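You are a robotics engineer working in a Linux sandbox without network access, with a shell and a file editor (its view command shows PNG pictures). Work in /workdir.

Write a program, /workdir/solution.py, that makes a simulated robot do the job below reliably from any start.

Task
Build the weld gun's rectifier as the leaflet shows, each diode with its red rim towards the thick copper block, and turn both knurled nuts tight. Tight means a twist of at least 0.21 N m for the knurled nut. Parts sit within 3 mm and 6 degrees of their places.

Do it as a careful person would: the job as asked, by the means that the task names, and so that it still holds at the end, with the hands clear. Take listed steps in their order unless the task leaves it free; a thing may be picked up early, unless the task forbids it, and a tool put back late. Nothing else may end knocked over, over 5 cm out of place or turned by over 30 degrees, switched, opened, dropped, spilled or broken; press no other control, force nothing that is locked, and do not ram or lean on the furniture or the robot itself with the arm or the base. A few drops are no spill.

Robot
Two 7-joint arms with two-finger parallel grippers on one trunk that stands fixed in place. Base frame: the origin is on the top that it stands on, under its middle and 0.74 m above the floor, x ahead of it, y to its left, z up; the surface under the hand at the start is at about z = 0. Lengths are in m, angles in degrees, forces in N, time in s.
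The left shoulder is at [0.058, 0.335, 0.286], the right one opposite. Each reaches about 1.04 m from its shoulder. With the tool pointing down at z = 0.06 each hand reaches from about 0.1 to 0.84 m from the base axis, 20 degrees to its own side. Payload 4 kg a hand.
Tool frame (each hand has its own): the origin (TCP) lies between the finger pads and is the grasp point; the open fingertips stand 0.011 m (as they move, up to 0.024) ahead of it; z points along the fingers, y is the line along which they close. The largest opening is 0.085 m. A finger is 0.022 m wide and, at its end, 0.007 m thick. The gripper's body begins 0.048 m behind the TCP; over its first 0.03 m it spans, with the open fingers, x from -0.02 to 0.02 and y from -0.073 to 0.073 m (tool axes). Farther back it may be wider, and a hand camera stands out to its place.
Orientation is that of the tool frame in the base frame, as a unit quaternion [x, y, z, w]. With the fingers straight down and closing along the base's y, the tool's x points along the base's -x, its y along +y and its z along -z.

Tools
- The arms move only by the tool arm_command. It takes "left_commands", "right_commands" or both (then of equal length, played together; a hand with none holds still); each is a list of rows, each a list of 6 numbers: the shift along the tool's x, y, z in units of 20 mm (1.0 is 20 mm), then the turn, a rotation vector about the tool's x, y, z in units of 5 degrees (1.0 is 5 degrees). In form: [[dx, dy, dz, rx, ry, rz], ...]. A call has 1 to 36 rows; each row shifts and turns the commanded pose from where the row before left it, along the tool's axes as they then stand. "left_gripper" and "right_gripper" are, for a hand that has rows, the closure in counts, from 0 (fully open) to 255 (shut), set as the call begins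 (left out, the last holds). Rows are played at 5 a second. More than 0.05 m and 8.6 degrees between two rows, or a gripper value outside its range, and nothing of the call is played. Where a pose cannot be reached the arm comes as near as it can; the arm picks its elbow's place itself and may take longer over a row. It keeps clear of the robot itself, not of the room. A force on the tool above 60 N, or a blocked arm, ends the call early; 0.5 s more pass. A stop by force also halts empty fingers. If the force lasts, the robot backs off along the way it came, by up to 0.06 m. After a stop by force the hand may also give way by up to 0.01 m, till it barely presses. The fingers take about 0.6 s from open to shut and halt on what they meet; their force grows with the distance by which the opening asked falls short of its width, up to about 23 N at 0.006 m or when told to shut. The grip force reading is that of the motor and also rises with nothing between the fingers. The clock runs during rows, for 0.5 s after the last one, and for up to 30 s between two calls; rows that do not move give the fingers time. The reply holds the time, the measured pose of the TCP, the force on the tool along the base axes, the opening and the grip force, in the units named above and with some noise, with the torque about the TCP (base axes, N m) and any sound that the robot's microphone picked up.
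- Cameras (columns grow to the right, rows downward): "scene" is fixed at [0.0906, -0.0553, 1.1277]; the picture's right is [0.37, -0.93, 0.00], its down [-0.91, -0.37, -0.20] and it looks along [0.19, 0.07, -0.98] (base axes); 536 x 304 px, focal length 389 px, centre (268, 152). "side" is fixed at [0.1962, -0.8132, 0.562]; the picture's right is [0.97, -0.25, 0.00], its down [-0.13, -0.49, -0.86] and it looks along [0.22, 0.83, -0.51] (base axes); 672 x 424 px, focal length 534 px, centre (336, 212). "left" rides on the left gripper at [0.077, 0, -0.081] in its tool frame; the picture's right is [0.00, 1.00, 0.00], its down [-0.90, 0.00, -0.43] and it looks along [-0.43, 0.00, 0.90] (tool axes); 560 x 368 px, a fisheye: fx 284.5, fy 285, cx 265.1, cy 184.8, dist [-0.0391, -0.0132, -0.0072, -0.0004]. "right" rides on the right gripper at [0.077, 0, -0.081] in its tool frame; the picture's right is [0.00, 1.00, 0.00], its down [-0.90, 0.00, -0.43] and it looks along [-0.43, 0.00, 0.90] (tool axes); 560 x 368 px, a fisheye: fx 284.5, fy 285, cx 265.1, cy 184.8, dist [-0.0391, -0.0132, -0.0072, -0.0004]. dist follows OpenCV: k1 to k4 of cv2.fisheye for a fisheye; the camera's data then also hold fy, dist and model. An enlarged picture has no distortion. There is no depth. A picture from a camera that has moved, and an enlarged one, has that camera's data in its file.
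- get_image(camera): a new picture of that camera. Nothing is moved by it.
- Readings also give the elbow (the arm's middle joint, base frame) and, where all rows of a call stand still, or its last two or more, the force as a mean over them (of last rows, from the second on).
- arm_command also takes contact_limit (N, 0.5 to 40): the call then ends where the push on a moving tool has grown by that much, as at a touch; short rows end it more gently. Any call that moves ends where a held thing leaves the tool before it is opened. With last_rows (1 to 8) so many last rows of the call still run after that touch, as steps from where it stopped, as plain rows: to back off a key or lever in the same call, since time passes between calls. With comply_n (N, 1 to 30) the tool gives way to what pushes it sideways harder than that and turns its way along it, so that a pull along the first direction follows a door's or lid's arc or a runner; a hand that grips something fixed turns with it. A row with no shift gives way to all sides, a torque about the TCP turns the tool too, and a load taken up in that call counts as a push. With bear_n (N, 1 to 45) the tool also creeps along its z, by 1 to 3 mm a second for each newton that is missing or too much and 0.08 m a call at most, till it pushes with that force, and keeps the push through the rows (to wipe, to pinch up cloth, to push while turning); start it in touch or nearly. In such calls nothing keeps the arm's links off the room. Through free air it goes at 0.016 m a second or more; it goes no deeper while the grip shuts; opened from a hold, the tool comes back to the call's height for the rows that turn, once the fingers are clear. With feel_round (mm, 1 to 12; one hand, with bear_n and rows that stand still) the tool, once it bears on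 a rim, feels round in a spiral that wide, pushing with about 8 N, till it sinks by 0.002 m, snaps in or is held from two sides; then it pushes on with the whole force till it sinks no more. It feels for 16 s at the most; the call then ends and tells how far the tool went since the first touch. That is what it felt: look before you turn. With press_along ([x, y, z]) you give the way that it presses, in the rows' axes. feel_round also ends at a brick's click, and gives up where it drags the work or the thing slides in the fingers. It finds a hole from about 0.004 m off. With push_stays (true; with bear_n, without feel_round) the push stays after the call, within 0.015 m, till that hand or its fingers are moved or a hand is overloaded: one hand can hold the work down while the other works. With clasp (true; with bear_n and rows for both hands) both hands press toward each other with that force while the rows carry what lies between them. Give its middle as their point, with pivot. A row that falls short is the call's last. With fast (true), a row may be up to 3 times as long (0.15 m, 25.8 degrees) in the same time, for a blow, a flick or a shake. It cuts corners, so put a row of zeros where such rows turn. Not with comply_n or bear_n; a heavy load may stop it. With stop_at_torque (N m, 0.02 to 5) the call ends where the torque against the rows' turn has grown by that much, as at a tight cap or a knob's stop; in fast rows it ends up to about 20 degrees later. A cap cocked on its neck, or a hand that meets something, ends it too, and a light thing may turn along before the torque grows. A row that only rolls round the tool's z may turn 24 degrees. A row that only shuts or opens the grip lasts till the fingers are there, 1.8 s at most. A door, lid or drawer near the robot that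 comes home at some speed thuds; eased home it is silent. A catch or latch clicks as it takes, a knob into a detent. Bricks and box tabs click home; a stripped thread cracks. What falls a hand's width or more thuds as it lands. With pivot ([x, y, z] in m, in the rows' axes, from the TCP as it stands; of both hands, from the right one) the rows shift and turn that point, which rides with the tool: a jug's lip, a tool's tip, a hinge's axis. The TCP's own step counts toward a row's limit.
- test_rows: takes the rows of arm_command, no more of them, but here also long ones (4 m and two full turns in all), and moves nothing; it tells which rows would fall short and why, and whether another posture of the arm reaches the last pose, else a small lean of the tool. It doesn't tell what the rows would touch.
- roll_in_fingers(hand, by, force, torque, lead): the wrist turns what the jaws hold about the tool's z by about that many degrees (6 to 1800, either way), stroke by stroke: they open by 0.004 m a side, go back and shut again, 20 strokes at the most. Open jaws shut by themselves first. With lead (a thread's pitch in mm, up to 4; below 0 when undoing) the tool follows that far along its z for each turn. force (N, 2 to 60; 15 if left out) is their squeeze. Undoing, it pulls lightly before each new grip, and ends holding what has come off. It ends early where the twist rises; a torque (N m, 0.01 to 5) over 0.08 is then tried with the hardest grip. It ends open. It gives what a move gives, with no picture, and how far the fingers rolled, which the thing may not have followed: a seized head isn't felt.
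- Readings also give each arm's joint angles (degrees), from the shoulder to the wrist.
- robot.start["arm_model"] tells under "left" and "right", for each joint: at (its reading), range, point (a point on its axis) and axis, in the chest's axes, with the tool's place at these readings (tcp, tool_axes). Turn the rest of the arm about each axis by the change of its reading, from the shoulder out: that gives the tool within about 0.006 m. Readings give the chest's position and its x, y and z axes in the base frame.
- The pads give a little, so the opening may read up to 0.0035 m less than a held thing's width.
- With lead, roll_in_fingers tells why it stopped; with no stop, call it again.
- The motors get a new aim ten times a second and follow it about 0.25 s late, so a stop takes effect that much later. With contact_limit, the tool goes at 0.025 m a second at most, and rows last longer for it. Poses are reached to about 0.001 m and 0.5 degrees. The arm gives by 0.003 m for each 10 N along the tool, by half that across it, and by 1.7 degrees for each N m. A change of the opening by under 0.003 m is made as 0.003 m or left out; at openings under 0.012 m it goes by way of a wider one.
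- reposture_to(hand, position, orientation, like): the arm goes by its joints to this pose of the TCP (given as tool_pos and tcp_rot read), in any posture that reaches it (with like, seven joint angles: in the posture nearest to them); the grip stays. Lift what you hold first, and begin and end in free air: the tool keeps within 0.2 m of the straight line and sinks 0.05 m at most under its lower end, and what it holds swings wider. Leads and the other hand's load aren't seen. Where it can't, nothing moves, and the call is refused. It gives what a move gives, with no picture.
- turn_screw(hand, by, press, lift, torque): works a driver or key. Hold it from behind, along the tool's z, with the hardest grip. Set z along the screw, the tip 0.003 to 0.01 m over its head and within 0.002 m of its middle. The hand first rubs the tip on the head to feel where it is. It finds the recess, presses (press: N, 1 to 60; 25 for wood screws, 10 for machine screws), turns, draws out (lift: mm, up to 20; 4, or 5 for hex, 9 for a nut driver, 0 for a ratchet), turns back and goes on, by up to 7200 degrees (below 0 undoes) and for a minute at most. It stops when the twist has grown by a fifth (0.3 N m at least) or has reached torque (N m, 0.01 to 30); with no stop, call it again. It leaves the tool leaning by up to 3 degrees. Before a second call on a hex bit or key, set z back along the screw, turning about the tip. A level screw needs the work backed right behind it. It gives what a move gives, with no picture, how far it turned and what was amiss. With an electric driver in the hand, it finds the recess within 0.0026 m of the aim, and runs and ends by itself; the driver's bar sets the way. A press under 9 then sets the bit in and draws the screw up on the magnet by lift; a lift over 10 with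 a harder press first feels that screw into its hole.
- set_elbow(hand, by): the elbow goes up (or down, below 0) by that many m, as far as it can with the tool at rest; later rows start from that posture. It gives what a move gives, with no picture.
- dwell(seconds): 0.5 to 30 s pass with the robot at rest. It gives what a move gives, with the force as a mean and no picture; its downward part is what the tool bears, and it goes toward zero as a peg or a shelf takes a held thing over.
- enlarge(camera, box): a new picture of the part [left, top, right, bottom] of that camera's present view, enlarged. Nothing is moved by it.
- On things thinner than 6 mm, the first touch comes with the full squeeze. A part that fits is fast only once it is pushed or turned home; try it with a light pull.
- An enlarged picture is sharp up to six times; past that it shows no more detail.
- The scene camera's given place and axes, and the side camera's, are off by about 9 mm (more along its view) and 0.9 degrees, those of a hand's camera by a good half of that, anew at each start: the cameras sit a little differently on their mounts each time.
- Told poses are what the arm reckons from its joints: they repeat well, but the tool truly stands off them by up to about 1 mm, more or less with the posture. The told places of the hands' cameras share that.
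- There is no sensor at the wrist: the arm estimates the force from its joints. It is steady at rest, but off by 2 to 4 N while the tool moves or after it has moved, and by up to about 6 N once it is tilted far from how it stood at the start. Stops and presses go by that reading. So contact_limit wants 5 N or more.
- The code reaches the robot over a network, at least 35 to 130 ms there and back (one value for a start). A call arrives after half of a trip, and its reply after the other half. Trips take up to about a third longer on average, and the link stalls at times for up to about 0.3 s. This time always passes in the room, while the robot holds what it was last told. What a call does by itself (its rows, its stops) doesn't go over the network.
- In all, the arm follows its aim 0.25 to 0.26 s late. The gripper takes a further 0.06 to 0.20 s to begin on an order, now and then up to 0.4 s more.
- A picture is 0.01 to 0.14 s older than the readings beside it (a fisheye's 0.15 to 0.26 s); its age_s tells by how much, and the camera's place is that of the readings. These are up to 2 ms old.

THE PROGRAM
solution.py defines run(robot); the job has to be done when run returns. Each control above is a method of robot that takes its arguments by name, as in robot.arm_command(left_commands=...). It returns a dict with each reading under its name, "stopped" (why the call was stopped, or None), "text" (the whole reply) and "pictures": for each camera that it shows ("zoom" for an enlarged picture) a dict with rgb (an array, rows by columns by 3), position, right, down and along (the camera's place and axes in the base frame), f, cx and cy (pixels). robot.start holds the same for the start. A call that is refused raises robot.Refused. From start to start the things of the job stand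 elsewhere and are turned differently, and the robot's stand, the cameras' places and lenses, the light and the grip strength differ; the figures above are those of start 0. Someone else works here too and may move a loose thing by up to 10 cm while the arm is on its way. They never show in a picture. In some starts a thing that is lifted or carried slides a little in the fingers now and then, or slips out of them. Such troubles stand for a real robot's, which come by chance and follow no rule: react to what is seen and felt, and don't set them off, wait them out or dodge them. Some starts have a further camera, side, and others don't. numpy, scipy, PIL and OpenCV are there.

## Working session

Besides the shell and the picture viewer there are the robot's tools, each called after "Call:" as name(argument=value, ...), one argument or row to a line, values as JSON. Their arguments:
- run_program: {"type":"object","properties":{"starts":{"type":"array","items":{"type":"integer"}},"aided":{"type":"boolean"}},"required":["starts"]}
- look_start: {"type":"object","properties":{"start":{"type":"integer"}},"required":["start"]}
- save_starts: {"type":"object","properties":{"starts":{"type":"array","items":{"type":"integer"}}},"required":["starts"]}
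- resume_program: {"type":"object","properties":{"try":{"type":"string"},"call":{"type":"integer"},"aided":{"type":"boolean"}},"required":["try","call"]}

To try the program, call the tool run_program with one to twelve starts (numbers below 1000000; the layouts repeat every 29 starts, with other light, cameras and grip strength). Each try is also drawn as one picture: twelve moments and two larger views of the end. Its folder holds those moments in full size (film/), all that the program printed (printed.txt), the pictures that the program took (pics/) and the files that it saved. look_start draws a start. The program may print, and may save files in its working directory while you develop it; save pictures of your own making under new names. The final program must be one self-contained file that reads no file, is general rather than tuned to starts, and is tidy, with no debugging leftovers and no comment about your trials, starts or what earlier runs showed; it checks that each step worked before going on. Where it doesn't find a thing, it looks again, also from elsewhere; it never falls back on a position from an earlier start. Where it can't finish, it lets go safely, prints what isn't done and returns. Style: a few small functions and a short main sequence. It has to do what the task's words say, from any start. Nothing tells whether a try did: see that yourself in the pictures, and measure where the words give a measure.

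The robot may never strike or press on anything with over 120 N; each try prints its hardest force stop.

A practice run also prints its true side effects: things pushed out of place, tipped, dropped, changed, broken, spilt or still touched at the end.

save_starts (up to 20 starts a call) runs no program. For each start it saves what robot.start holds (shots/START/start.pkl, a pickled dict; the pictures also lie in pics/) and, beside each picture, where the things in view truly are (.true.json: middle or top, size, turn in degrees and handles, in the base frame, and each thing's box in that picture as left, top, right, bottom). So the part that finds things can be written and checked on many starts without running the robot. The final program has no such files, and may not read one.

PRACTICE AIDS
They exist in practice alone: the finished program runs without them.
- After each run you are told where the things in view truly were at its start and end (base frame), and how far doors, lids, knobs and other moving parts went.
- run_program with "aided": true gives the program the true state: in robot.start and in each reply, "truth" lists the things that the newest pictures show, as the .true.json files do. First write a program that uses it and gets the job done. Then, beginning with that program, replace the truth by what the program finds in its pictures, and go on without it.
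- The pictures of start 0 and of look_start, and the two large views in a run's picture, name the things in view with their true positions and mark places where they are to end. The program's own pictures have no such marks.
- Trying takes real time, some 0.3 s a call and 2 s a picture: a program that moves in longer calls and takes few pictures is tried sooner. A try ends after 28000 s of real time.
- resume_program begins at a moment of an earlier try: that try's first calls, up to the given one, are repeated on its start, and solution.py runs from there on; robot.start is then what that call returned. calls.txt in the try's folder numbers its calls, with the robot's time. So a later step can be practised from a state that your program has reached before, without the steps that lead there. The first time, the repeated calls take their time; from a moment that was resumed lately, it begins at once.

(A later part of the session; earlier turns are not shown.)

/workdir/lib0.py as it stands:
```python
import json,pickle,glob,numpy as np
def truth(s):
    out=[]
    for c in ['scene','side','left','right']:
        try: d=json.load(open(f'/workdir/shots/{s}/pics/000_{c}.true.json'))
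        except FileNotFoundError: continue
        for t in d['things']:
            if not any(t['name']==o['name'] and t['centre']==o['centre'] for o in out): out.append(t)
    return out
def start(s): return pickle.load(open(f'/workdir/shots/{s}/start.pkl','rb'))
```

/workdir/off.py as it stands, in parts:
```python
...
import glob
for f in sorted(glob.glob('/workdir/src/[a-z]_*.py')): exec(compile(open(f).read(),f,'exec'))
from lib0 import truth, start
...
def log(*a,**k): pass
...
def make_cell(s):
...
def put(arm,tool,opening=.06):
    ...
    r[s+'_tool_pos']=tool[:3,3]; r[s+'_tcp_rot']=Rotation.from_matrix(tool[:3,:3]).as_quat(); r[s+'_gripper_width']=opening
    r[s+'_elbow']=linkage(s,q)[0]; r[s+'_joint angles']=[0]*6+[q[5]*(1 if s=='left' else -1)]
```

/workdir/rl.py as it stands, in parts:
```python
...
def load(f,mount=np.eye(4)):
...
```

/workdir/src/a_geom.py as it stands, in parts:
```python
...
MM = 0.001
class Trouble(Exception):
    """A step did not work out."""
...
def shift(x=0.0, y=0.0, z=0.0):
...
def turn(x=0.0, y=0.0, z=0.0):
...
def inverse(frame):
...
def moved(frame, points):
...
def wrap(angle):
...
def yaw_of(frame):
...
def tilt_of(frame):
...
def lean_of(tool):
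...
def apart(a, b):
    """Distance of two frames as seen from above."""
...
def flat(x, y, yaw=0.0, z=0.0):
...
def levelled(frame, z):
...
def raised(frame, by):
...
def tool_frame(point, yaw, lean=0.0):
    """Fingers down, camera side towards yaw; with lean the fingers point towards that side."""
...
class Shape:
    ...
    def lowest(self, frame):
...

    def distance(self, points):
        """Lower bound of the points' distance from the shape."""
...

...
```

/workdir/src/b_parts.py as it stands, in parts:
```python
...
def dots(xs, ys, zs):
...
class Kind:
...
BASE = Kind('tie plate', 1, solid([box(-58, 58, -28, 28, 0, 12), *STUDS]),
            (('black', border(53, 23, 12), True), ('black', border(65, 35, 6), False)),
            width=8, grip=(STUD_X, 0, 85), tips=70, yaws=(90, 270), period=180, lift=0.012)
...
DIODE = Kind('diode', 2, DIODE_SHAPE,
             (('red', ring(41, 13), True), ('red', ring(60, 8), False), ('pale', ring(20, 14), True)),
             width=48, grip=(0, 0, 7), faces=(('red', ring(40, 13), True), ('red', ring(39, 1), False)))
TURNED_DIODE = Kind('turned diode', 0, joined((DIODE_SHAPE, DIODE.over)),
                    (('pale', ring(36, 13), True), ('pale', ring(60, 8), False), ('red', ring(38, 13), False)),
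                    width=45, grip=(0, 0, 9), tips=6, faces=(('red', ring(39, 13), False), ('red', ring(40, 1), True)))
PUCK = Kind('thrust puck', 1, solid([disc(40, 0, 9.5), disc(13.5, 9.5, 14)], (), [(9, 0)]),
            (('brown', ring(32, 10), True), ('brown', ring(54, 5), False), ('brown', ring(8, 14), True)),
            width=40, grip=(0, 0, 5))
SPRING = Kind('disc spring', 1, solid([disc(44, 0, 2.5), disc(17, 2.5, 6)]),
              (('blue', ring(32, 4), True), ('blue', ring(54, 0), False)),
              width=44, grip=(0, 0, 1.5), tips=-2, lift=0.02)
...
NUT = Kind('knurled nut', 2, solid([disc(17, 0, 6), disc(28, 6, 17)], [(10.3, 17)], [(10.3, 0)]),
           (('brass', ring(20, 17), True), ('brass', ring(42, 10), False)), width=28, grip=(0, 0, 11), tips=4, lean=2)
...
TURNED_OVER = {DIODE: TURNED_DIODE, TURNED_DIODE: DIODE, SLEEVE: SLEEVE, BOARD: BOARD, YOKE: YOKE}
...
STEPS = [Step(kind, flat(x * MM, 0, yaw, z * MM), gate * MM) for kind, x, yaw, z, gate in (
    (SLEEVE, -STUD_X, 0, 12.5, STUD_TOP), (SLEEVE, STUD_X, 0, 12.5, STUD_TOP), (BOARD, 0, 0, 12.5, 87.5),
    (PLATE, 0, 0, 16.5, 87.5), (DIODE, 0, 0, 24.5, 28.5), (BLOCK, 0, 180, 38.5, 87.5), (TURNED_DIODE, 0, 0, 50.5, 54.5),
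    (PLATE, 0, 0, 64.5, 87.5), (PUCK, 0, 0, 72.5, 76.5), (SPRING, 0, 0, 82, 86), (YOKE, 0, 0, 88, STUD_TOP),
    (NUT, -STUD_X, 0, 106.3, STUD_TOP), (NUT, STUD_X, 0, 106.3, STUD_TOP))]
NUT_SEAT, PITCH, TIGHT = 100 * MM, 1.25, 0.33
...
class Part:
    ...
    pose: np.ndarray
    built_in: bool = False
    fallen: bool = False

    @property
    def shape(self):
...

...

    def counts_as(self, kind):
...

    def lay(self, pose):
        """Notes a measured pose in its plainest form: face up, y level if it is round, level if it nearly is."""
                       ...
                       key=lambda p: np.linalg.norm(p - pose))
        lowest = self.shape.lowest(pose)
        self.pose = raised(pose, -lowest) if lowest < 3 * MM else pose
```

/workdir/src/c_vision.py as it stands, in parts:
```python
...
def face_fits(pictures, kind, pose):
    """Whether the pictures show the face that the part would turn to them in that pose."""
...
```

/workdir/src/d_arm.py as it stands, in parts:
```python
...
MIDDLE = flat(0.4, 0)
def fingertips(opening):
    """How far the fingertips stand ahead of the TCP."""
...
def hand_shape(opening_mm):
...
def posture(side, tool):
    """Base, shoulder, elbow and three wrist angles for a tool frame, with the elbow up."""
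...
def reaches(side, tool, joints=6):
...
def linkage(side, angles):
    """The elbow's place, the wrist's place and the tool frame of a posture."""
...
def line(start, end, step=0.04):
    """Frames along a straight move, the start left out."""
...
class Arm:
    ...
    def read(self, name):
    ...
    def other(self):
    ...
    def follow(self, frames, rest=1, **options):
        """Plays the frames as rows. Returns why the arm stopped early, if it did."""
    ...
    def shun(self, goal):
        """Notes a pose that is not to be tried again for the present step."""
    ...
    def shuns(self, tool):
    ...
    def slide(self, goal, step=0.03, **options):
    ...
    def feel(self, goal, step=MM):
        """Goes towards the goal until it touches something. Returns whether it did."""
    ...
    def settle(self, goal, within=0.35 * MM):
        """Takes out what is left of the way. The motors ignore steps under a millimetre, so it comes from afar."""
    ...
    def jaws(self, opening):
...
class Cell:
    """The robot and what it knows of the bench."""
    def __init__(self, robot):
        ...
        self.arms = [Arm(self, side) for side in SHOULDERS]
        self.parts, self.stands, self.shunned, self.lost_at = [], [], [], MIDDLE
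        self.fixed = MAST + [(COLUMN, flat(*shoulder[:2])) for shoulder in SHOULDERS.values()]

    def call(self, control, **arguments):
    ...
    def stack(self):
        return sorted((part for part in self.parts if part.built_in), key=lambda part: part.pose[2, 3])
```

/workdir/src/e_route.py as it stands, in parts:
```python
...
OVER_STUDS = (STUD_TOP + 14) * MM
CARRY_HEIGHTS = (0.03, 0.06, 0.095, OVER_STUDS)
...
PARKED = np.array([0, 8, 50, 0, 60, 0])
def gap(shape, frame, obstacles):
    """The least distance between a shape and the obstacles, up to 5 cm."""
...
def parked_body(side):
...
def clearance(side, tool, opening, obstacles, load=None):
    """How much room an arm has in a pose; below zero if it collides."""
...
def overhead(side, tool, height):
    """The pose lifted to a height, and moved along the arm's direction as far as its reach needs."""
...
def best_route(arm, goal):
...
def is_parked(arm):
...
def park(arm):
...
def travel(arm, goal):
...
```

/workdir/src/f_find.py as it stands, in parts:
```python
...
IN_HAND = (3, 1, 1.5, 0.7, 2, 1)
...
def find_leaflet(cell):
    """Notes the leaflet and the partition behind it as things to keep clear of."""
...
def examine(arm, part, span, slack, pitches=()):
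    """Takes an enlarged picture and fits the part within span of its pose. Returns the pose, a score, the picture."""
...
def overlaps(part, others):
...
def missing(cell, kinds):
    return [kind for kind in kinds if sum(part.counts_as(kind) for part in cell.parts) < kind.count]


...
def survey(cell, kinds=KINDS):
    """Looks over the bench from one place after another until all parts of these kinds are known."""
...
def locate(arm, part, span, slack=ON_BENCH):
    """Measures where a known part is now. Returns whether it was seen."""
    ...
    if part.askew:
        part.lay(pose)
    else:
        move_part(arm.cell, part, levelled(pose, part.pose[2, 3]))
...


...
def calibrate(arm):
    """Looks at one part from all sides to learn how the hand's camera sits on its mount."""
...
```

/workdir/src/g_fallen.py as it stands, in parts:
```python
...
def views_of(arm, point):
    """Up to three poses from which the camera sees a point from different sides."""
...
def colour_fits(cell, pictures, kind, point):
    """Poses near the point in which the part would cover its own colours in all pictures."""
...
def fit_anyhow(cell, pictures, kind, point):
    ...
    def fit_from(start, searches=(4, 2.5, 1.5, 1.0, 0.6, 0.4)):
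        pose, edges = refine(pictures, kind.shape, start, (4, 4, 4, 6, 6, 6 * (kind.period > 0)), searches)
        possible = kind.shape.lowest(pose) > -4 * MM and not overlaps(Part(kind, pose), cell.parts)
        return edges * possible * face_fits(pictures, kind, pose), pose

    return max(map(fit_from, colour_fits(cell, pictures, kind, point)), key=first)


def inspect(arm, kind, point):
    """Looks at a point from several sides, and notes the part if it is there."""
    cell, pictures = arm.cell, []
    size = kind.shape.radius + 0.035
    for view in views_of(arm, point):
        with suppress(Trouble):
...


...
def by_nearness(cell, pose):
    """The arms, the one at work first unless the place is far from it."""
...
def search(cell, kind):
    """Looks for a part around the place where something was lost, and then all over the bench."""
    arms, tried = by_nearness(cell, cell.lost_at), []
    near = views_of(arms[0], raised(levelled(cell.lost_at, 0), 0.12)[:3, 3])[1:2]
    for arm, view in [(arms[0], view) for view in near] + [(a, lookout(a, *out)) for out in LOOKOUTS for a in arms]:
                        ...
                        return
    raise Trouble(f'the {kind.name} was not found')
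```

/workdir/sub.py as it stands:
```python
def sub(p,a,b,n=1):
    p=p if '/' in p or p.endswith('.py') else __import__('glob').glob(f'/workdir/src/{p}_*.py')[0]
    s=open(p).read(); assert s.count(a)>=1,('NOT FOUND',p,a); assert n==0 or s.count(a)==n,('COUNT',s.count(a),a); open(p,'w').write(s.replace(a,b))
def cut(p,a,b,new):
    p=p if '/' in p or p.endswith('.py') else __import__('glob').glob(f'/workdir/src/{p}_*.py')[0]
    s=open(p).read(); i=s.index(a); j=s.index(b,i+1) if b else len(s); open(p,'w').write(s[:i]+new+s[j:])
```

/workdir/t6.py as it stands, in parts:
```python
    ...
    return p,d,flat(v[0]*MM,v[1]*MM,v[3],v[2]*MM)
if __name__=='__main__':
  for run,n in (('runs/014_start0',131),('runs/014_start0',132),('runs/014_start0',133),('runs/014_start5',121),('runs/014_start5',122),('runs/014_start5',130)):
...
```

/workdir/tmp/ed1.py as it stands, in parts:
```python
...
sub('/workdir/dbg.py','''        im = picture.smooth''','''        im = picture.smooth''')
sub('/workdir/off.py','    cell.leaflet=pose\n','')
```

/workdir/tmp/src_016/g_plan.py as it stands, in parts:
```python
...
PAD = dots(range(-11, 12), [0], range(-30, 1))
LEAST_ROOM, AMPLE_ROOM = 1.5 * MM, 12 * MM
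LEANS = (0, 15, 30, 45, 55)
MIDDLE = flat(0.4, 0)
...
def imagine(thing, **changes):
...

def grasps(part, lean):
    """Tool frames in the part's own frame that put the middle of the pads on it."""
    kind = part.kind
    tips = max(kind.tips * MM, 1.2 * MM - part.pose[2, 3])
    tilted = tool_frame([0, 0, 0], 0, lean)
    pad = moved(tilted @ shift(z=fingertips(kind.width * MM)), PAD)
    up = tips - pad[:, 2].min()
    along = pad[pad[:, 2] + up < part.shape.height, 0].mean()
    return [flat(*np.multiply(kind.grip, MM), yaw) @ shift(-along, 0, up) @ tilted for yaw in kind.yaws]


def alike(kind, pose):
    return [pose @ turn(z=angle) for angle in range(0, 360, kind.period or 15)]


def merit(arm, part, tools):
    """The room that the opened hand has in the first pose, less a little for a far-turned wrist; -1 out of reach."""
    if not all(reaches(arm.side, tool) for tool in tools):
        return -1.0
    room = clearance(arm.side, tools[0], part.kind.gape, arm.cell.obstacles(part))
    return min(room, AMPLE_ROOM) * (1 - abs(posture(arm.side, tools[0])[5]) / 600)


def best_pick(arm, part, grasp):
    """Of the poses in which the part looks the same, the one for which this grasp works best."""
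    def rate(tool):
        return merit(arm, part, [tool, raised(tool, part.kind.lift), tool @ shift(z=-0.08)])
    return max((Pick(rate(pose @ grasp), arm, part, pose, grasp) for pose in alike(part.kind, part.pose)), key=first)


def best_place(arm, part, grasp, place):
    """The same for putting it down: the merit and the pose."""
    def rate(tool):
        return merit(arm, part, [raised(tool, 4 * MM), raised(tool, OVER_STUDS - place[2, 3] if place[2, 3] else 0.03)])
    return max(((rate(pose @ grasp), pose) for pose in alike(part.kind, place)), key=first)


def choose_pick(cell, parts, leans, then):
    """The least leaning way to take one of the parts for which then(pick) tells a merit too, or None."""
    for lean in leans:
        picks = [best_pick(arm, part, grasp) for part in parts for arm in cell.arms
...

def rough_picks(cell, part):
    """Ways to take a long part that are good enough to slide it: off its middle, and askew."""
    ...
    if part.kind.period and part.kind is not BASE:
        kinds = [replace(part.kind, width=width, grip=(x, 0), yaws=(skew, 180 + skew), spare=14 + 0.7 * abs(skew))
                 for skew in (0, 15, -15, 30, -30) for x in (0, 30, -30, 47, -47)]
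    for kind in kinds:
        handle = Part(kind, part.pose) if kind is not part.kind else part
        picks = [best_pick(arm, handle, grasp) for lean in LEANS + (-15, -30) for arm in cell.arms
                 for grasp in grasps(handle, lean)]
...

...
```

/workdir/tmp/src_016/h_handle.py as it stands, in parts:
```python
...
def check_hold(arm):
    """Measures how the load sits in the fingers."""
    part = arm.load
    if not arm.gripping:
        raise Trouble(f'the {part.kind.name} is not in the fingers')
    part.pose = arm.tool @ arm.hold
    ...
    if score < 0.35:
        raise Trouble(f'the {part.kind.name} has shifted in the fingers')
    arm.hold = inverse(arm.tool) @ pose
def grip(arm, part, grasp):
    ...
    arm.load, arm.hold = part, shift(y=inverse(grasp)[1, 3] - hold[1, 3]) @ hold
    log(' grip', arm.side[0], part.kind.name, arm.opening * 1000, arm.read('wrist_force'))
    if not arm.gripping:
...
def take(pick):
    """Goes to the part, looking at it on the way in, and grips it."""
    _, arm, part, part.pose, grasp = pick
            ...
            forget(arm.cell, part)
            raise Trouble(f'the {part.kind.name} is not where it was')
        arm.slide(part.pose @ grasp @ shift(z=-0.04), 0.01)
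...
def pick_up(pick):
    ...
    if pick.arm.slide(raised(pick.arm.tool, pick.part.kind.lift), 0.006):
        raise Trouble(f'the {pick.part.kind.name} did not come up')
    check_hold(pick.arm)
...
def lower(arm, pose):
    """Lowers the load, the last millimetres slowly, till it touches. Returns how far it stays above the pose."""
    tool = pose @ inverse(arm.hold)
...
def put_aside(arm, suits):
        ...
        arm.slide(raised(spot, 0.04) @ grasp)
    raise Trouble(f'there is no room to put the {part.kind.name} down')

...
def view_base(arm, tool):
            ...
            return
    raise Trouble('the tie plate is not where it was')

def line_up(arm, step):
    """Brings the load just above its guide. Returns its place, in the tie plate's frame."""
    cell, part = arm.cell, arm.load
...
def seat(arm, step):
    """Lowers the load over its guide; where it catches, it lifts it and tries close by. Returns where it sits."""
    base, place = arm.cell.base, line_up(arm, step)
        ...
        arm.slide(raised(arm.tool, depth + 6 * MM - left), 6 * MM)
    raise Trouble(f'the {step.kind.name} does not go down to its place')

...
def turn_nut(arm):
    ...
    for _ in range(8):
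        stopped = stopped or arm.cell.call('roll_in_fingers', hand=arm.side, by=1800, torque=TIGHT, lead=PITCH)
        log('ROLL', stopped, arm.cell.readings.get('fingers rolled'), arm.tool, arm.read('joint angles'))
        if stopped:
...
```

```bash
cd /workdir; grep -h ROLL runs/015_start5/log.txt | cut -c1-260; cat > tmp/ed2.py <<'E'
import sys; sys.path.insert(0,'/workdir')
from sub import *
sub('a','''    def distance(self, points):''','''    def grounded(self, frame):
        """The frame put down on the bench, if it nearly is."""
        return raised(frame, -self.lowest(frame)) if self.lowest(frame) < 3 * MM else frame

    def distance(self, points):''')
sub('b','''    built_in: bool = False
    fallen: bool = False
''','''    step: Step = None  # the step that it fills, once it is built in
    fallen: bool = False
    tight: bool = False
''')
sub('b','''        lowest = self.shape.lowest(pose)
        self.pose = raised(pose, -lowest) if lowest < 3 * MM else pose
''','''        self.pose = self.shape.grounded(pose)
''')
sub('f','        part.lay(pose)\n','        part.pose = part.shape.grounded(pose)\n')
sub('d','''        self.parts, self.stands, self.shunned, self.lost_at = [], [], [], MIDDLE
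''','''        self.parts, self.stands, self.shunned = [], [], []
        self.lost_at, self.in_doubt = MIDDLE, False
''')
cut('d','''        return sorted((part for part in self.parts if part.built_in)''',None,'''        return [part for step in STEPS for part in self.parts if part.step is step]

    @property
    def step(self):
        """The first step of the leaflet that is not done."""
        return next((step for step in STEPS if all(part.step is not step for part in self.parts)), None)

    def place_of(self, step):
        return self.base.pose @ step.place
''')
sub('g','''        possible = kind.shape.lowest(pose) > -4 * MM and not overlaps(Part(kind, pose), cell.parts)
        return edges * possible * face_fits(pictures, kind, pose), pose

    return max(map(fit_from, colour_fits(cell, pictures, kind, point)), key=first)
''','''        taken = any(part.shape.distance(moved(inverse(part.pose) @ pose, np.multiply(kind.grip, MM))) < -1.5 * MM
                    for part in cell.parts if part.kind is not BASE)
        return edges * (not taken and kind.shape.lowest(pose) > -4 * MM and face_fits(pictures, kind, pose)), pose

    return max(map(fit_from, [cell.place_of(cell.step), *colour_fits(cell, pictures, kind, point)]), key=first)
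''')
sub('g','''    near = views_of(''','''    if apart(cell.lost_at, cell.base.pose) < 0.06 and inspect(arms[0], kind, [*cell.lost_at[:2, 3], 0.05]):
        return
    near = views_of(''')
sub('g','''                        return
    raise Trouble(f'the {kind.name} was not found')
''','''                        return
''')
sub('g','''    cell, pictures = arm.cell, []
    size = kind.shape.radius + 0.035
''','''    cell, pictures, point = arm.cell, [], np.array(point)
    size = kind.shape.radius + 0.035
''')

cut('h','LEANS = (0,','Pick = ','''LEANS = (0, 10, 20, 30, 45, 55, 65)
PITCHES = (0, 64, 70, 180)  # a part is set down level, else tipped so that it tilts over level, else on its back
''')
cut('h','def grasps(','def rough_picks','''def grasps(part, lean):
    """Tool frames in the part's own frame that put the middle of the pads on it, whichever side of it is up."""
    kind, grip = part.kind, np.multiply(part.kind.grip, MM)
    depth = min(grip[2] - kind.tips * MM, moved(part.pose, grip)[2] - 1.2 * MM)
    tilted = tool_frame([0, 0, 0], 0, lean)
    pad = moved(tilted @ shift(z=fingertips(kind.width * MM)), PAD)
    up = -depth - pad[:, 2].min()
    along = pad[pad[:, 2] + up < max(depth, 0) + 2 * MM, 0].mean()
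    return [shift(*grip) @ turn(y=pitch) @ turn(z=yaw) @ shift(-along, 0, up) @ tilted
            for pitch in ((0, 90, -90, 180) if tilt_of(part.pose) > 45 else (0,)) for yaw in kind.yaws]


def alike(kind, pose):
    """The poses in which a part looks the same."""
    faces = [pose, pose @ kind.over] if TURNED_OVER.get(kind) is kind and tilt_of(pose) > 75 else [pose]
    return [face @ turn(z=angle) for face in faces for angle in range(0, 360, kind.period or 15)]


def lift_of(cell, part):
    """How far the part has to rise to be free."""
    at_studs = part.kind is not BASE and gap(part.shape, part.pose, [(BASE.shape, cell.base.pose)]) < 4 * MM
    return OVER_STUDS - part.shape.lowest(part.pose) if at_studs else part.kind.lift


def merit(arm, part, tools):
    """The room that the opened hand has in these poses, less a little for a far-turned wrist; -1 out of reach."""
    if part.kind is NUT and tools[0][2, 3] > NUT_SEAT:
        tools = tools + [tools[0] @ turn(z=stroke) for stroke in (-60, -30, 30, 60)]
    if not all(reaches(arm.side, tool) and not arm.shuns(tool) for tool in tools):
        return -1.0
    room, obstacles = AMPLE_ROOM, arm.cell.obstacles(part) + parked_body(arm.other.side)
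    for tool in tools:
        room = min(room, clearance(arm.side, tool, part.kind.gape, obstacles)) if room > 0 else room
    return room * (1 - abs(posture(arm.side, tools[0])[5]) / 600 - abs(tools[0][2, 1]) / 2)


def best_pick(arm, part, grasp):
    """Of the poses in which the part looks the same, the one for which this grasp works best."""
    def rate(tool):
        return merit(arm, part, [tool, raised(tool, lift), tool @ shift(z=-0.08)])
    lift = lift_of(arm.cell, part)
    return max((Pick(rate(pose @ grasp), arm, part, pose, grasp) for pose in alike(part.kind, part.pose)), key=first)


def best_place(arm, part, grasp, place):
    """The same for putting it down: the merit and the pose."""
    def rate(tool):
        return merit(arm, part, [raised(tool, 4 * MM), raised(tool, OVER_STUDS - place[2, 3] if place[2, 3] else 0.03)])
    return max(((rate(pose @ grasp), pose) for pose in alike(part.kind, place)), key=first)


def choose_pick(cell, parts, usable, then):
    """The least leaning way to take one of the parts with a usable grasp, for which then(pick) tells a merit too."""
    for lean in LEANS:
        picks = [best_pick(arm, part, grasp) for part in parts for arm in cell.arms
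                 for side in {lean, -lean} for grasp in grasps(part, side) if usable(part, grasp)]
        rated = [(pick.merit + after - 2 * MM * is_parked(pick.arm), pick) for pick in picks
                 if pick.merit > LEAST_ROOM and (after := then(pick)) > LEAST_ROOM]
        if rated:
            return max(rated, key=first)[1]
    return None


def base_is_served(cell):
    """Whether for each step one hand has room at the tie plate, pointing straight down."""
    def serves(arm, part):
        return any(best_place(arm, part, grasp, part.pose)[0] > LEAST_ROOM for grasp in grasps(part, 0))

    with imagine(cell, parts=[cell.base]):
        return all(any(serves(arm, Part(step.kind, cell.place_of(step))) for arm in cell.arms) for step in STEPS)


def direct_pick(cell, parts):
    """A pick that takes one of the parts straight to its place."""
    kind, place = cell.step.kind, cell.place_of(cell.step)
    return choose_pick(cell, parts, lambda part, grasp: part.kind is kind and abs(lean_of(grasp)) < kind.lean,
                       lambda pick: best_place(pick.arm, pick.part, pick.grasp, place)[0])


def free_spots(cell, part):
    """Places on the bench with room for the part, from the middle between the arms outwards."""
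    spots = [shift(*p) for p in dots(range(200, 621, 40), range(-280, 281, 40), [0])]
    obstacles = cell.obstacles(part)
    for spot in sorted(spots, key=lambda spot: 3 * apart(spot, MIDDLE) + 2 * apart(spot, part.pose)):
        for yaw in range(0, max(part.kind.period, 1), 45):
            if gap(part.shape, spot @ turn(z=yaw), obstacles) > 0.025:
                yield spot @ turn(z=yaw)


def attitude(part, grasp, wanted, pitch):
    """The part's frame when it stands tipped by that much from lying as the wanted kind, if the hand can lean so."""
    for side in (1, -1):
        edge = shift(side * part.shape.corners[:, 0].max() * (pitch < 90))
        frame = edge @ turn(y=side * pitch) @ inverse(edge) @ (np.eye(4) if part.kind is wanted else wanted.over)
        if -53 < lean_of(frame @ grasp) < 68:
            return raised(frame, -part.shape.lowest(frame))
    return None


def resting_place(arm, part, grasp, pitch):
    """A free spot from which the part can go on to its place, and the part's frame when it is set down there."""
    cell, wanted = arm.cell, arm.cell.step.kind
    frame = attitude(part, grasp, wanted, pitch)
    for spot in islice(free_spots(cell, part), 0 if frame is None else 90):
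        room, spot = best_place(arm, part, frame @ grasp, spot)
        if room > AMPLE_ROOM / 2 and (pitch < 180 or gap(part.shape, spot, cell.obstacles(part)) > 0.045):
            with imagine(part, kind=wanted, pose=spot):
                if pitch == 180 or direct_pick(cell, [part]):
                    return spot, spot @ frame
    return None


def relay_pick(cell, parts):
    """A pick that brings one of the parts nearer, or the right way up, by way of a spot on the bench."""
    for pitch in PITCHES:
        if pick := choose_pick(cell, parts, lambda part, grasp: attitude(part, grasp, cell.step.kind, pitch) is not None,
                               lambda p: AMPLE_ROOM * bool(resting_place(p.arm, p.part, p.grasp, pitch))):
            return pick
    return None


''')
sub('h','''        kinds = [replace(part.kind, width=width, grip=(x, 0), yaws=(skew, 180 + skew), spare=14 + 0.7 * abs(skew))
''','''        kinds = [replace(part.kind, width=width, grip=(x, 0, part.kind.grip[2]), yaws=(skew, 180 + skew),
                         spare=14 + 0.7 * abs(skew))
''')
sub('h','for lean in LEANS + (-15, -30) for','for lean in (0, 15, 30, 45, 55, -15, -30) for')
E
python3 tmp/ed2.py
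cat > src/i_handle.py <<'E'


# ---------------------------------------------------------------- picking up and putting down

def lose(cell, part):
    """Notes that the part is no longer where it was thought to be."""
    cell.parts.remove(part)
    cell.lost_at = part.pose
    for arm in cell.arms:
        if arm.load is part:
            arm.load, cell.lost_at = None, arm.tool @ arm.hold


def check_hold(arm):
    """Measures how the load sits in the fingers."""
    part = arm.load
    if not arm.gripping:
        raise Trouble(f'the {part.kind.name} is not in the fingers')
    part.pose = arm.tool @ arm.hold
    pose, score, _ = examine(arm, part, 6 * MM, IN_HAND)
    if score < 0.5:
        pose, score, _ = examine(arm, part, 15 * MM, IN_HAND, pitches=range(-42, 43, 12))
    if score < 0.35:
        raise Trouble(f'the {part.kind.name} has shifted in the fingers')
    arm.hold = inverse(arm.tool) @ pose


def grip(arm, part, grasp):
    """Feels its way from just above onto the part and shuts the fingers; around a thin part they skim the bench."""
    kind, goal = part.kind, part.pose @ grasp
    arm.settle(goal @ shift(z=-0.025), within=0.6 * MM)
    arm.feel(goal, 3 * MM)
    if np.linalg.norm((arm.tool - goal)[:3, 3]) > 2.5 * MM:
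        raise Trouble(f'something is in the way of the {kind.name}')
    if kind.tips < 0 and moved(part.pose, np.multiply(kind.grip, MM))[2] < 5 * MM:
        touched = arm.feel(raised(goal, -0.01))
        log(' touch', touched, arm.tool, arm.read('wrist_force'))
        arm.slide(arm.tool @ shift(z=0.8 * (fingertips(arm.opening) - fingertips(kind.width * MM))))
    arm.jaws(0)
    hold = inverse(arm.tool) @ part.pose
    arm.load, arm.hold = part, shift(y=inverse(grasp)[1, 3] - hold[1, 3]) @ hold
    log(' grip', arm.side[0], kind.name, arm.opening * 1000, arm.tool, arm.read('wrist_force'))
    if not arm.gripping:
        raise Trouble(f'the fingers did not close on the {kind.name}')


def take(pick):
    """Goes to the part, looking at it on the way in, and grips it."""
    _, arm, part, part.pose, grasp = pick
    approach = part.pose @ grasp @ shift(z=-0.08)
    arm.jaws(part.kind.gape)
    travel(arm, approach)
    try:
        for span in (15 * MM, 4 * MM):
            if not locate(arm, part, span):
                lose(arm.cell, part)
                raise Trouble(f'the {part.kind.name} is not where it was')
            arm.slide(part.pose @ grasp @ shift(z=-0.04), 0.01)
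        grip(arm, part, grasp)
    except Trouble:
        arm.shun(approach)
        raise


def pick_up(pick):
    arm, lift = pick.arm, lift_of(pick.arm.cell, pick.part)
    take(pick)
    if arm.slide(raised(arm.tool, lift), 0.008):
        raise Trouble(f'the {pick.part.kind.name} did not come up')
    check_hold(arm)


def lower(arm, pose):
    """Lowers the load, the last millimetres slowly, till it touches."""
    tool = pose @ inverse(arm.hold)
    if arm.tool[2, 3] - tool[2, 3] < 8 * MM or not arm.feel(raised(tool, 5 * MM), 4 * MM):
        arm.feel(raised(tool, -4 * MM))
    log(' low', arm.side[0], arm.tool @ arm.hold, arm.read('wrist_force'))


def let_go(arm):
    """Opens the fingers and draws the hand back."""
    part, arm.load = arm.load, None
    part.pose = arm.tool @ arm.hold
    arm.jaws(part.kind.gape)
    arm.slide(arm.tool @ shift(z=-0.06), 0.012)


def put_aside(arm):
    """Puts the load down on a free spot, turned as far towards the way it is wanted as the hand can lean."""
    part = arm.load
    for pitch in PITCHES:
        if found := resting_place(arm, part, inverse(arm.hold), pitch):
            spot, pose = found
            log('ASIDE', pitch, spot, pose @ inverse(arm.hold))
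            travel(arm, raised(pose, CARRY_HEIGHTS[0]) @ inverse(arm.hold))
            lower(arm, pose)
            if not arm.gripping:
                raise Trouble(f'the {part.kind.name} is not in the fingers')
            let_go(arm)
            part.kind = part.kind if pitch == 180 else arm.cell.step.kind
            part.lay(pose if pitch == 180 else spot)
            return
    raise Trouble(f'there is no room to put the {part.kind.name} down')


def slide_part(cell, part, suits):
    """Slides a part along the bench to where suits() holds; there it has to be looked for anew."""
    pick, tools = plan_slide(cell, part, suits)
    arm, kind = pick.arm, part.kind
    log('SLIDE', kind.name, arm.side, pick.pose @ pick.grasp, tools[-1], pick.part.kind.grip, pick.part.kind.yaws)
    part.kind = pick.part.kind
    try:
        take(pick._replace(part=part))
        arm.follow(line(arm.tool, raised(arm.tool, 3 * MM)) + tools[1:], contact_limit=20)
        arm.feel(raised(arm.tool, -3 * MM))
        let_go(arm)
    finally:
        part.kind = kind
    lose(cell, part)


# ---------------------------------------------------------------- building the stack

NEAR = (1.5, 1.5, 1, 0, 0, 0.5)
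SEARCH = [(0, 0), (0, 0), (1, 0), (-1, 0), (0, 1), (0, -1), (1, 1), (-1, -1), (1, -1), (-1, 1)]
ON_A_PIN = (DIODE, TURNED_DIODE, PUCK, SPRING)


def line_up(arm, step):
    """Brings the load just above its guide. Returns its place, in the tie plate's frame."""
    def above(height):
        return raised(base.pose @ place, height - place[2, 3]) @ inverse(arm.hold)

    cell, base = arm.cell, arm.cell.base
    place = inverse(base.pose) @ best_place(arm, arm.load, inverse(arm.hold), cell.place_of(step))[1]
    travel(arm, above(OVER_STUDS))
    check_hold(arm)
    if not locate(arm, base, 12 * MM):
        raise Trouble('the tie plate is not where it was')
    if step.kind in ON_A_PIN:
        locate(arm, cell.stack[-1], 2 * MM, NEAR)
        place[:2, 3] = (inverse(base.pose) @ cell.stack[-1].pose)[:2, 3]
    arm.settle(above(OVER_STUDS), within=0.7 * MM)
    if arm.feel(above(step.gate + 5 * MM), 3 * MM):
        raise Trouble(f'the {step.kind.name} caught on a stud')
    return place


def hangs_level(arm):
    check_hold(arm)
    return tilt_of(arm.tool @ arm.hold) < 3.5


def seat(arm, step):
    """Lowers the load over its guide; where it catches, it lifts it and tries close by."""
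    base, place = arm.cell.base, line_up(arm, step)
    depth = step.gate - place[2, 3]
    for dx, dy in SEARCH:
        check_hold(arm)
        locate(arm, base, 2 * MM, NEAR)
        pose = base.pose @ place @ shift(dx * MM, dy * MM)
        arm.settle(raised(pose, depth + 4 * MM) @ inverse(arm.hold))
        if not arm.feel(raised(pose, depth - 6 * MM) @ inverse(arm.hold)) and hangs_level(arm):
            lower(arm, pose)
        level = hangs_level(arm)
        left = (arm.tool @ arm.hold)[2, 3] - pose[2, 3]
        log(' seat', step.kind.name, level, left * 1000, arm.tool @ arm.hold, arm.read('wrist_force'))
        if level and -3 * MM < left < min(0.45 * depth, 2 * MM + (2 - min(step.kind.tips, 1)) * MM):
            return
        arm.slide(raised(arm.tool, depth + 6 * MM - left), 6 * MM)
    raise Trouble(f'the {step.kind.name} does not go down to its place')


def is_in_place(cell, step, pose):
    """Whether a part in this pose fills the step. A nut may be anywhere on its thread."""
    off, period = inverse(cell.place_of(step)) @ pose, step.kind.period
    if step.kind is NUT:
        off[2, 3] -= np.clip(off[2, 3], NUT_SEAT - step.place[2, 3], 0)
    askew = abs((yaw_of(off) + period / 2) % period - period / 2) if period else 0
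    return np.linalg.norm(off[:3, 3]) < 3 * MM and max(tilt_of(off), askew) < 4


def sits(arm, part, step):
    """Looks whether the part lies at the step's place."""
    pose, score, _ = examine(arm, part, 3 * MM, (2, 2, 1, 1.5, 1.5, 2))
    part.pose = levelled(pose, pose[2, 3] if part.kind is NUT else step.place[2, 3])
    return score > 0.4 and is_in_place(arm.cell, step, pose)


def turn_nut(arm):
    """Turns the nut between the fingers until it is tight."""
    for _ in range(6):
        stopped = arm.cell.call('roll_in_fingers', hand=arm.side, by=600, torque=TIGHT, lead=PITCH)
        log('ROLL', stopped, arm.cell.readings.get('fingers rolled'), arm.tool, arm.read('joint angles'))
        if 'torque' in str(stopped):
            return
    raise Trouble('a nut does not get tight')


def leave(arm, step):
    """Lets the load go at its place and looks whether it sits."""
    part = arm.load
    let_go(arm)
    arm.slide(raised(arm.tool, max(0.0, 0.15 - arm.tool[2, 3])))
    part.pose = levelled(part.pose, NUT_SEAT if part.kind is NUT else step.place[2, 3])
    if not sits(arm, part, step):
        lose(arm.cell, part)
        raise Trouble(f'the {part.kind.name} does not sit in its place')
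    part.step = step


def deliver(arm):
    """Builds the load in if it is held well for that, else puts it down for a better grip."""
    cell, part, grasp = arm.cell, arm.load, inverse(arm.hold)
    step, leeway = cell.step, 3 if part.kind is NUT else 12
    if (cell.in_doubt or part.kind is not step.kind or abs(lean_of(grasp)) > part.kind.lean + leeway
            or best_place(arm, part, grasp, cell.place_of(step))[0] < LEAST_ROOM):
        put_aside(arm)
        return
    seat(arm, step)
    if part.kind is NUT:
        turn_nut(arm)
    leave(arm, step)


def tighten(cell, nut):
    """Tries a nut once more, now that both are on, and looks whether it is down on the yoke."""
    pick = choose_pick(cell, [nut], lambda _, grasp: abs(lean_of(grasp)) < NUT.lean, lambda _: AMPLE_ROOM)
    if pick is None:
        cell.shunned = []
        raise Trouble('a nut cannot be reached')
    take(pick)
    turn_nut(pick.arm)
    leave(pick.arm, nut.step)
    nut.tight = nut.pose[2, 3] < NUT_SEAT + 2.5 * MM


def fetch(cell):
    """Picks up a part for the step, a fallen one first, or else makes that possible."""
    parts = [part for part in cell.parts if part.counts_as(cell.step.kind) and not part.step]
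    parts = [part for part in parts if part.fallen] or parts
    if not parts:
        raise Trouble(f'the {cell.step.kind.name} was not found')
    if not cell.stack and not base_is_served(cell):
        slide_part(cell, cell.base, lambda: base_is_served(cell))
    elif pick := direct_pick(cell, parts) or relay_pick(cell, parts):
        log('PICK', pick.part.kind.name, pick.arm.side, pick.pose @ pick.grasp, 'lean %.0f' % lean_of(pick.grasp), pick.merit)
        pick_up(pick)
    elif cell.shunned:
        cell.shunned = []
    else:
        slide_part(cell, parts[0], lambda: relay_pick(cell, parts[:1]))


# ---------------------------------------------------------------- after a mishap

def get_clear(arm):
    """Notes a lost load, and takes the hand out of the way."""
    if arm.load and not arm.gripping:
        gape = arm.load.kind.gape
        lose(arm.cell, arm.load)
        arm.jaws(gape)
    if arm.load:
        arm.load.pose = arm.tool @ arm.hold
        arm.slide(raised(arm.tool, max(0.0, lift_of(arm.cell, arm.load))), 0.008)
    elif arm.tool[2, 3] < 0.15:
        arm.slide(arm.tool @ shift(z=-0.04), 0.012)
        arm.slide(raised(arm.tool, max(0.0, 0.15 - arm.tool[2, 3])))


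def view_base(cell):
    """Measures the tie plate from above. Returns the arm that did."""
    for arm in by_nearness(cell, cell.base.pose):
        for view in views_of(arm, raised(cell.base.pose, 0.07)[:3, 3]):
            with suppress(Trouble):
                travel(arm, view)
                if locate(arm, cell.base, 12 * MM) or locate(arm, cell.base, 110 * MM):
                    return arm
    raise Trouble('the tie plate is not where it was')


def check_stack(cell):
    """A part may have fallen into its place, or have knocked the topmost one off its pin."""
    arm, step = view_base(cell), cell.step
    for part in cell.parts:
        if step and not part.step and part.kind is step.kind and is_in_place(cell, step, part.pose):
            part.step = step
    for top in cell.stack[-1:]:
        covered = any(gap(top.shape, raised(top.pose, up), [(part.shape, part.pose)]) < 0
                      for part in cell.parts if not part.step and part.kind is not BASE for up in (0.01, 0.03, 0.05, 0.07))
        if top.kind in ON_A_PIN and not covered and not sits(arm, top, top.step):
            lose(cell, top)
            raise Trouble(f'the {top.kind.name} has left its place')
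    cell.in_doubt = False


# ---------------------------------------------------------------- the job

def prepare(cell):
    for arm in cell.arms:
        arm.slide(overhead(arm.side, arm.tool, 0.36))
    find_leaflet(cell)
    for arm in cell.arms[::-1]:
        calibrate(arm)
    cell.parts, cell.stands = [], []
    survey(cell)


def advance(cell):
    """Does the next thing that the job needs."""
    holder = next((arm for arm in cell.arms if arm.load), None)
    if holder:
        deliver(holder)
        return
    survey(cell, [BASE])
    if missing(cell, [BASE]):
        raise Trouble('the tie plate was not found')
    if cell.step and missing(cell, [cell.step.kind]):
        search(cell, cell.step.kind)
    if cell.in_doubt:
        check_stack(cell)
    if cell.step:
        fetch(cell)
    else:
        tighten(cell, next(nut for nut in cell.stack[-2:] if not nut.tight))


def progress(cell):
    return len(cell.stack) + sum(part.tight for part in cell.parts)


def reach_stage(cell, stage):
    """Works on, getting over mishaps, until the job has come that far."""
    cell.shunned, reason = [], 'the work makes no headway'
    for _ in range(PATIENCE):
        try:
            if progress(cell) >= stage:
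                return
            advance(cell)
        except Trouble as trouble:
            log('TROUBLE', trouble)
            cell.in_doubt, reason = True, trouble
            for arm in cell.arms:
                get_clear(arm)
    raise Trouble(reason)


def withdraw(cell):
    """Puts down what is still held and takes both hands away."""
    for arm in cell.arms:
        with suppress(Trouble):
            if arm.load and arm.gripping:
                put_aside(arm)
        with suppress(Trouble):
            if arm.load:
                arm.feel(raised(arm.tool, -arm.tool[2, 3]), 4 * MM)
                let_go(arm)
            park(arm)


PATIENCE = 30


def run(robot):
    cell = Cell(robot)
    try:
        prepare(cell)
        for stage in range(1, len(STEPS) + NUT.count + 1):
            reach_stage(cell, stage)
    except Trouble as trouble:
        left = [step.kind.name for step in STEPS if all(part.step is not step for part in cell.parts)]
        print(f'Not done: {", ".join([*left, "tightening both nuts"])}; {trouble}.')
    withdraw(cell)
E
sub() { python3 - "$@"; }
python3 - <<'E'
from sub import *
sub('d','''        return [kind for kind''','''XX''') if 0 else None
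sub('f','''    return [kind for kind in kinds if sum(part.counts_as(kind) for part in cell.parts) < kind.count]''','''    return [kind for kind in kinds if sum(part.counts_as(kind) for part in cell.parts) < kind.count]''')
sub('b',"Kind('turned diode', 0,","Kind('turned diode', 2,")
E
cat > t4.py <<'E'
exec(open('/workdir/off.py').read())
import time,sys
def desc(pick):
    lean=round(lean_of(pick.grasp))
    return pick.arm.side[0]+(str(lean) if lean else '')+('!%d'%(pick.merit*1000) if pick.merit<.005 else '')
def do_slide(c,p,suits,out):
    pick,tools=plan_slide(c,p,suits); new=raised(tools[-1],-.003)@inverse(pick.pose@pick.grasp)@p.pose
    out.append('[slide %s %s g%s y%s d%.2f t%d]'%(p.kind.name.split()[-1],desc(pick),pick.part.kind.grip[0],pick.part.kind.yaws[0],apart(new,p.pose),wrap(yaw_of(new)-yaw_of(p.pose)))); p.pose=levelled(new,0)
def parked(a): put(a,linkage(a.side,PARKED)[2])
def route(a,goal,out,tag):
    t=time.time(); fr=best_route(a,goal); ST['t'].append(time.time()-t)
    if fr is None: out.append('NOWAY-'+tag); put(a,goal,a.opening); return
    if a.load:
        low=np.array([a.load.shape.lowest(f@a.hold) for f in fr])
        over=np.array([gap(a.load.shape,raised(f@a.hold,-l),a.cell.obstacles())<0 for f,l in zip(fr,low)])
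        ST['rows'].append(len(fr)); ST['high'].append((low>.04).sum()); ST['over'].append((over&(low<=.04)).sum())
        if low.max()>.135 : out.append('HIGH-'+tag)
    put(a,goal,a.opening)
ST=dict(t=[],rows=[],high=[],over=[])
def do_pick(pick,out):
    a,p=pick.arm,pick.part; parked(a.other); put(a,a.tool,p.kind.gape); tool=pick.pose@pick.grasp
    route(a,tool@shift(z=-.08),out,'pick'); put(a,raised(tool,lift_of(a.cell,p)),p.kind.width*MM); a.load=p; a.hold=inverse(pick.grasp); p.pose=a.tool@a.hold
def do_step(c,out):
    step=c.step
    for k in range(5):
        parts=[p for p in c.parts if p.counts_as(step.kind) and not p.step]; parts=[p for p in parts if p.fallen] or parts
        d=direct_pick(c,parts); pick=d or relay_pick(c,parts)
        if not pick:
            do_slide(c,parts[0],lambda:relay_pick(c,parts[:1]),out); continue
        p,a=pick.part,pick.arm; do_pick(pick,out)
        if d:
            out.append(desc(pick)); m,pose=best_place(a,p,pick.grasp,c.place_of(step))
            route(a,raised(pose,OVER_STUDS-pose[2,3])@pick.grasp,out,'place'); a.load=None; p.pose=pose; p.step=step; put(a,raised(pose@pick.grasp,.12)); return
        for pitch in PITCHES:
            if found:=resting_place(a,p,pick.grasp,pitch):
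                spot,pose=found; route(a,raised(pose,.03)@pick.grasp,out,'aside'); a.load=None
                p.kind=p.kind if pitch==180 else step.kind; p.lay(pose if pitch==180 else spot); put(a,pose@pick.grasp@shift(z=-.06),p.kind.gape)
                out.append('*%s/%d(%.2f,%.2f)'%(desc(pick),pitch,*spot[:2,3])); break
        else: raise Trouble('no spot '+p.kind.name)
    raise Trouble('no headway '+step.kind.name)
if __name__=='__main__':
  for s in map(int,sys.argv[1:]) if len(sys.argv)>1 else range(29):
    c=make_cell(s); t0=time.time(); out=[]
    for a in c.arms: parked(a)
    try:
      if not base_is_served(c): do_slide(c,c.base,lambda:base_is_served(c),out)
      while c.step: do_step(c,out)
    except Trouble as e: out.append('TROUBLE '+str(e))
    print(s,' '.join(out),'%.0fs'%(time.time()-t0),flush=True)
  print({k:(np.mean(v).round(2),np.max(v).round(2)) for k,v in ST.items()})
E
timeout 550 python3 t4.py 0 5 13
```

```text
0 r r r r r r *r-45!2/70(0.40,0.04) r l l r r r l 28s
5 r r r r r r *l-45/70(0.28,-0.04) l l l r r l l 32s
13 [slide plate l g42 y90 d0.04 t0] l l l l l l *l65/64(0.40,0.00) l l l l l *r/0(0.40,0.00) l *l10/0(0.40,0.00) l 34s
{'t': (np.float64(0.53), np.float64(2.09)), 'rows': (np.float64(23.05), np.int64(49)), 'high': (np.float64(10.68), np.int64(21)), 'over': (np.float64(1.14), np.int64(9))}grep: runs/015_start5/log.txt: No such file or directory
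```

```bash
cd /workdir; ls runs/015_start5 | head -5; cat > tmp/x2.py <<'E'
__name__='x'
exec(open('/workdir/t4.py').read())
p=Part(DIODE,flat(.4,0))
for lean in (55,60,65,68,70,-45,-48,-50):
    g,=grasps(p,lean); h=hand_shape(62)
    out=[]
    for pitch in (55,60,64,70):
        for side in (1,-1):
            edge=shift(side*.024); f=edge@turn(y=side*pitch)@inverse(edge)@DIODE.over; f=raised(f,-p.shape.lowest(f)); l=lean_of(f@g)
            if abs(l)<80: out.append('p%d l%.0f low %.1f'%(pitch,l,h.lowest(f@g)*1000))
    print(lean,g[:3,3]*1000,'low %.1f'%(h.lowest(g)*1000),'cam %.1f'%(moved(g,h.hulls[2])[:,2].min()*1000),'back %.1f'%(moved(g,h.hulls[4])[:,2].min()*1000),out)
for s in (0,5):
    c=make_cell(s)
    for a in c.arms: parked(a)
    for st in STEPS[:6]:
        p=[p for p in c.parts if p.kind is st.kind and not p.step][0]; p.step=st; p.pose=c.place_of(st)
    for p in [p for p in c.parts if p.kind is DIODE and not p.step]:
        for a in c.arms:
            g,=grasps(p,65)
            print(s,p.pose[:2,3],a.side,[ (round(merit(a,p,[q@g,raised(q@g,.03),q@g@shift(z=-.08)])*1000) if reaches(a.side,q@g) else None) for q in alike(DIODE,p.pose)])
E
python3 tmp/x2.py
```

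```text
calls.txt
film
film.png
pics
printed.txt
55 [-7.845  0.    23.   ] low 3.7 cam 123.0 back 26.4 ['p55 l-70 low -46.2', 'p60 l-65 low -34.2', 'p64 l-61 low -24.4', 'p70 l-55 low -9.4']
60 [-7.829  0.    21.978] low 3.5 cam 119.1 back 16.7 ['p55 l-65 low -35.8', 'p60 l-60 low -23.4', 'p64 l-56 low -13.4', 'p70 l-50 low 1.7']
65 [-7.433  0.    20.803] low 3.2 cam 114.4 back 6.9 ['p55 l-60 low -25.3', 'p60 l-55 low -12.6', 'p64 l-51 low -2.5', 'p70 l-45 low 6.5']
68 [-6.892  0.    20.029] low 1.1 cam 111.2 back 1.1 ['p55 l-57 low -18.9', 'p60 l-52 low -6.2', 'p64 l-48 low 4.0', 'p70 l-42 low 6.0']
70 [-6.698  0.    19.486] low -2.9 cam 108.9 back -2.9 ['p55 l-55 low -14.5', 'p60 l-50 low -1.8', 'p64 l-46 low 4.4', 'p70 l-40 low 5.9']
-45 [ 7.003  0.    24.559] low 4.1 cam 10.4 back 108.7 ['p60 l75 low -9.5', 'p64 l71 low -1.2', 'p70 l65 low 7.7']
-48 [ 7.413  0.    24.161] low 3.4 cam 3.4 back 106.5 ['p55 l77 low -14.5', 'p60 l72 low -4.0', 'p64 l68 low 4.5', 'p70 l62 low 7.6']
-50 [ 7.467  0.    23.863] low -1.3 cam -1.3 back 104.8 ['p55 l75 low -11.1', 'p60 l70 low -0.5', 'p64 l66 low 6.3', 'p70 l60 low 7.4']
0 [ 0.197 -0.096] left [None, None, None, -1000, 9, None, None, None, None, -1000, None, None, None, -1000, None, None, None, -6, -15, -1000, None, None, None, None]
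0 [ 0.197 -0.096] right [None, None, None, None, None, None, None, None, None, None, None, None, None, None, None, None, -1000, None, None, None, None, None, None, -1000]
5 [0.194 0.109] left [None, None, None, None, None, None, None, None, None, None, None, None, -1000, None, None, None, None, None, None, -1000, None, None, None, None]
5 [0.194 0.109] right [None, None, -1000, None, None, None, None, -17, -1000, None, None, None, None, None, None, None, -1000, -4, -4, None, None, None, None, None]
```

```bash
cd /workdir; cat > tmp/x3.py <<'E'
__name__='x'
exec(open('/workdir/t4.py').read())
s=start(0)
for side in ('left','right'):
    print(side,[j['range'] for j in s['arm_model'][side]['joints']] if 'joints' in s['arm_model'][side] else s['arm_model'][side].keys())
p=Part(DIODE,flat(.194,.109))
g,=grasps(p,65)
for side in ('left','right'):
  for q in alike(DIODE,p.pose)[::2]: print(side,round(yaw_of(q)),posture(side,q@g).round(),reaches(side,q@g))
E
python3 tmp/x3.py; grep -h ROLL runs/015_start5/printed.txt | cut -c1-260 | head; head -c 1500 runs/015_start5/printed.txt
```

```text
left dict_keys(['at', 'range', 'point', 'axis', 'slides', 'tcp', 'tool_axes'])
right dict_keys(['at', 'range', 'point', 'axis', 'slides', 'tcp', 'tool_axes'])
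left 0 [-125.   68.  134.   67.   54.  157.] True
left 30 [-108.   65.  115.   42.   65. -180.] False
left 60 [ -91.   66.   98.   26.   79. -172.] False
left 90 [ -75.   69.   86.   13.   89. -174.] False
left 120 [ -59.   70.   81.    1.   94. -180.] False
left 150 [-44.  69.  85. -12.  90. 174.] False
left 180 [-28.  67.  97. -25.  80. 172.] False
left -150 [-11.  65. 113. -41.  66. 179.] False
left -120 [   6.   68.  133.  -65.   54. -160.] False
left -90 [  27.   86.  153. -101.   56. -111.] False
left -60 [ 109.  134.  166. -168.   57.  -11.] False
left -30 [-146.   89.  154.  104.   57.  106.] False
right 0 [109.  66.  99. -65.  71. 165.] False
right 30 [ 111.   66.  127. -104.   67. -167.] False
right 60 [  93.   78.  147. -149.  104. -157.] False
right 90 [ 48.  76. 145. 143.  97. 154.] False
right 120 [ 34.  65. 123.  98.  66. 171.] False
right 150 [  38.   67.   95.   61.   73. -163.] False
right 180 [  46.   75.   65.   41.   95. -152.] True
right -150 [  57.   88.   30.   28.  121. -153.] False
right -120 [  68.  100.    0.   12.  144. -167.] False
right -90 [ 80. 100.   0. -16. 143. 163.] False
right -60 [ 91.  86.  35. -30. 117. 152.] False
right -30 [101.  74.  69. -43.  91. 153.] True
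[0.3049, 0.0471, 0.1358] [55.3, 22.2, 8.8, 115.0, -5.5, 43.1, 0.6]
None | t: 697.3 fingers rolled: 60.0 strokes: 1 [0.3036, 0.0469, 0.1353] [ 38.  23. -14. 114.   7.  44.  48.] [-0.2, 0.1, 0.08] 0.0418
None | t: 716.4 fingers rolled: 180.0 strokes: 3 [0.3037, 0.0483, 0.135] [ 28.  25. -28. 114.  16.  45.  40.] [-0.32, -0.02, 0.16] 0.0418
None | t: 749.0 fingers rolled: 360.0 strokes: 4 [0.3039, 0.0481, 0.1341] [ 26.  26. -30. 114.  16.  45.  39.] [-0.21, 0.17, 0.14] 0.0418
None | t: 808.3 fingers rolled: 720.0 strokes: 6 [0.304, 0.0482, 0.1329] [ 24.  27. -32. 114.  17.  45.  39.] [-0.15, 0.12, 0.21] 0.0425
the twist at the wrist rose to the torque asked for | t: 878.1 fingers rolled: 852.0 strokes: 7 stopped: the twist at the wrist rose to the torque asked for [0.3036, 0.0483, 0.1313] [  8.  37. -58. 113.  38.  53. 112.] [0.13, 0.26, 0.13] 0.0415
the twist at the wrist rose to the torque asked for | t: 889.6 fingers rolled: 2.0 strokes: 2 stopped: the twist at the wrist rose to the torque asked for [0.3038, 0.0481, 0.1312] [  8.  37. -59. 113.  38.  54. 114.] [-0.14, 0.15, 0.13] 0.0415
the twist at the wrist rose to the torque asked for | t: 901.4 fingers rolled: 1.0 strokes: 2 stopped: the twist at the wrist rose to the torque asked for [0.3044, 0.0478, 0.1306] [  8.  37. -59. 113.  39.  54. 115.] [-0.04, 0.22, 0.14] 0.0415
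```

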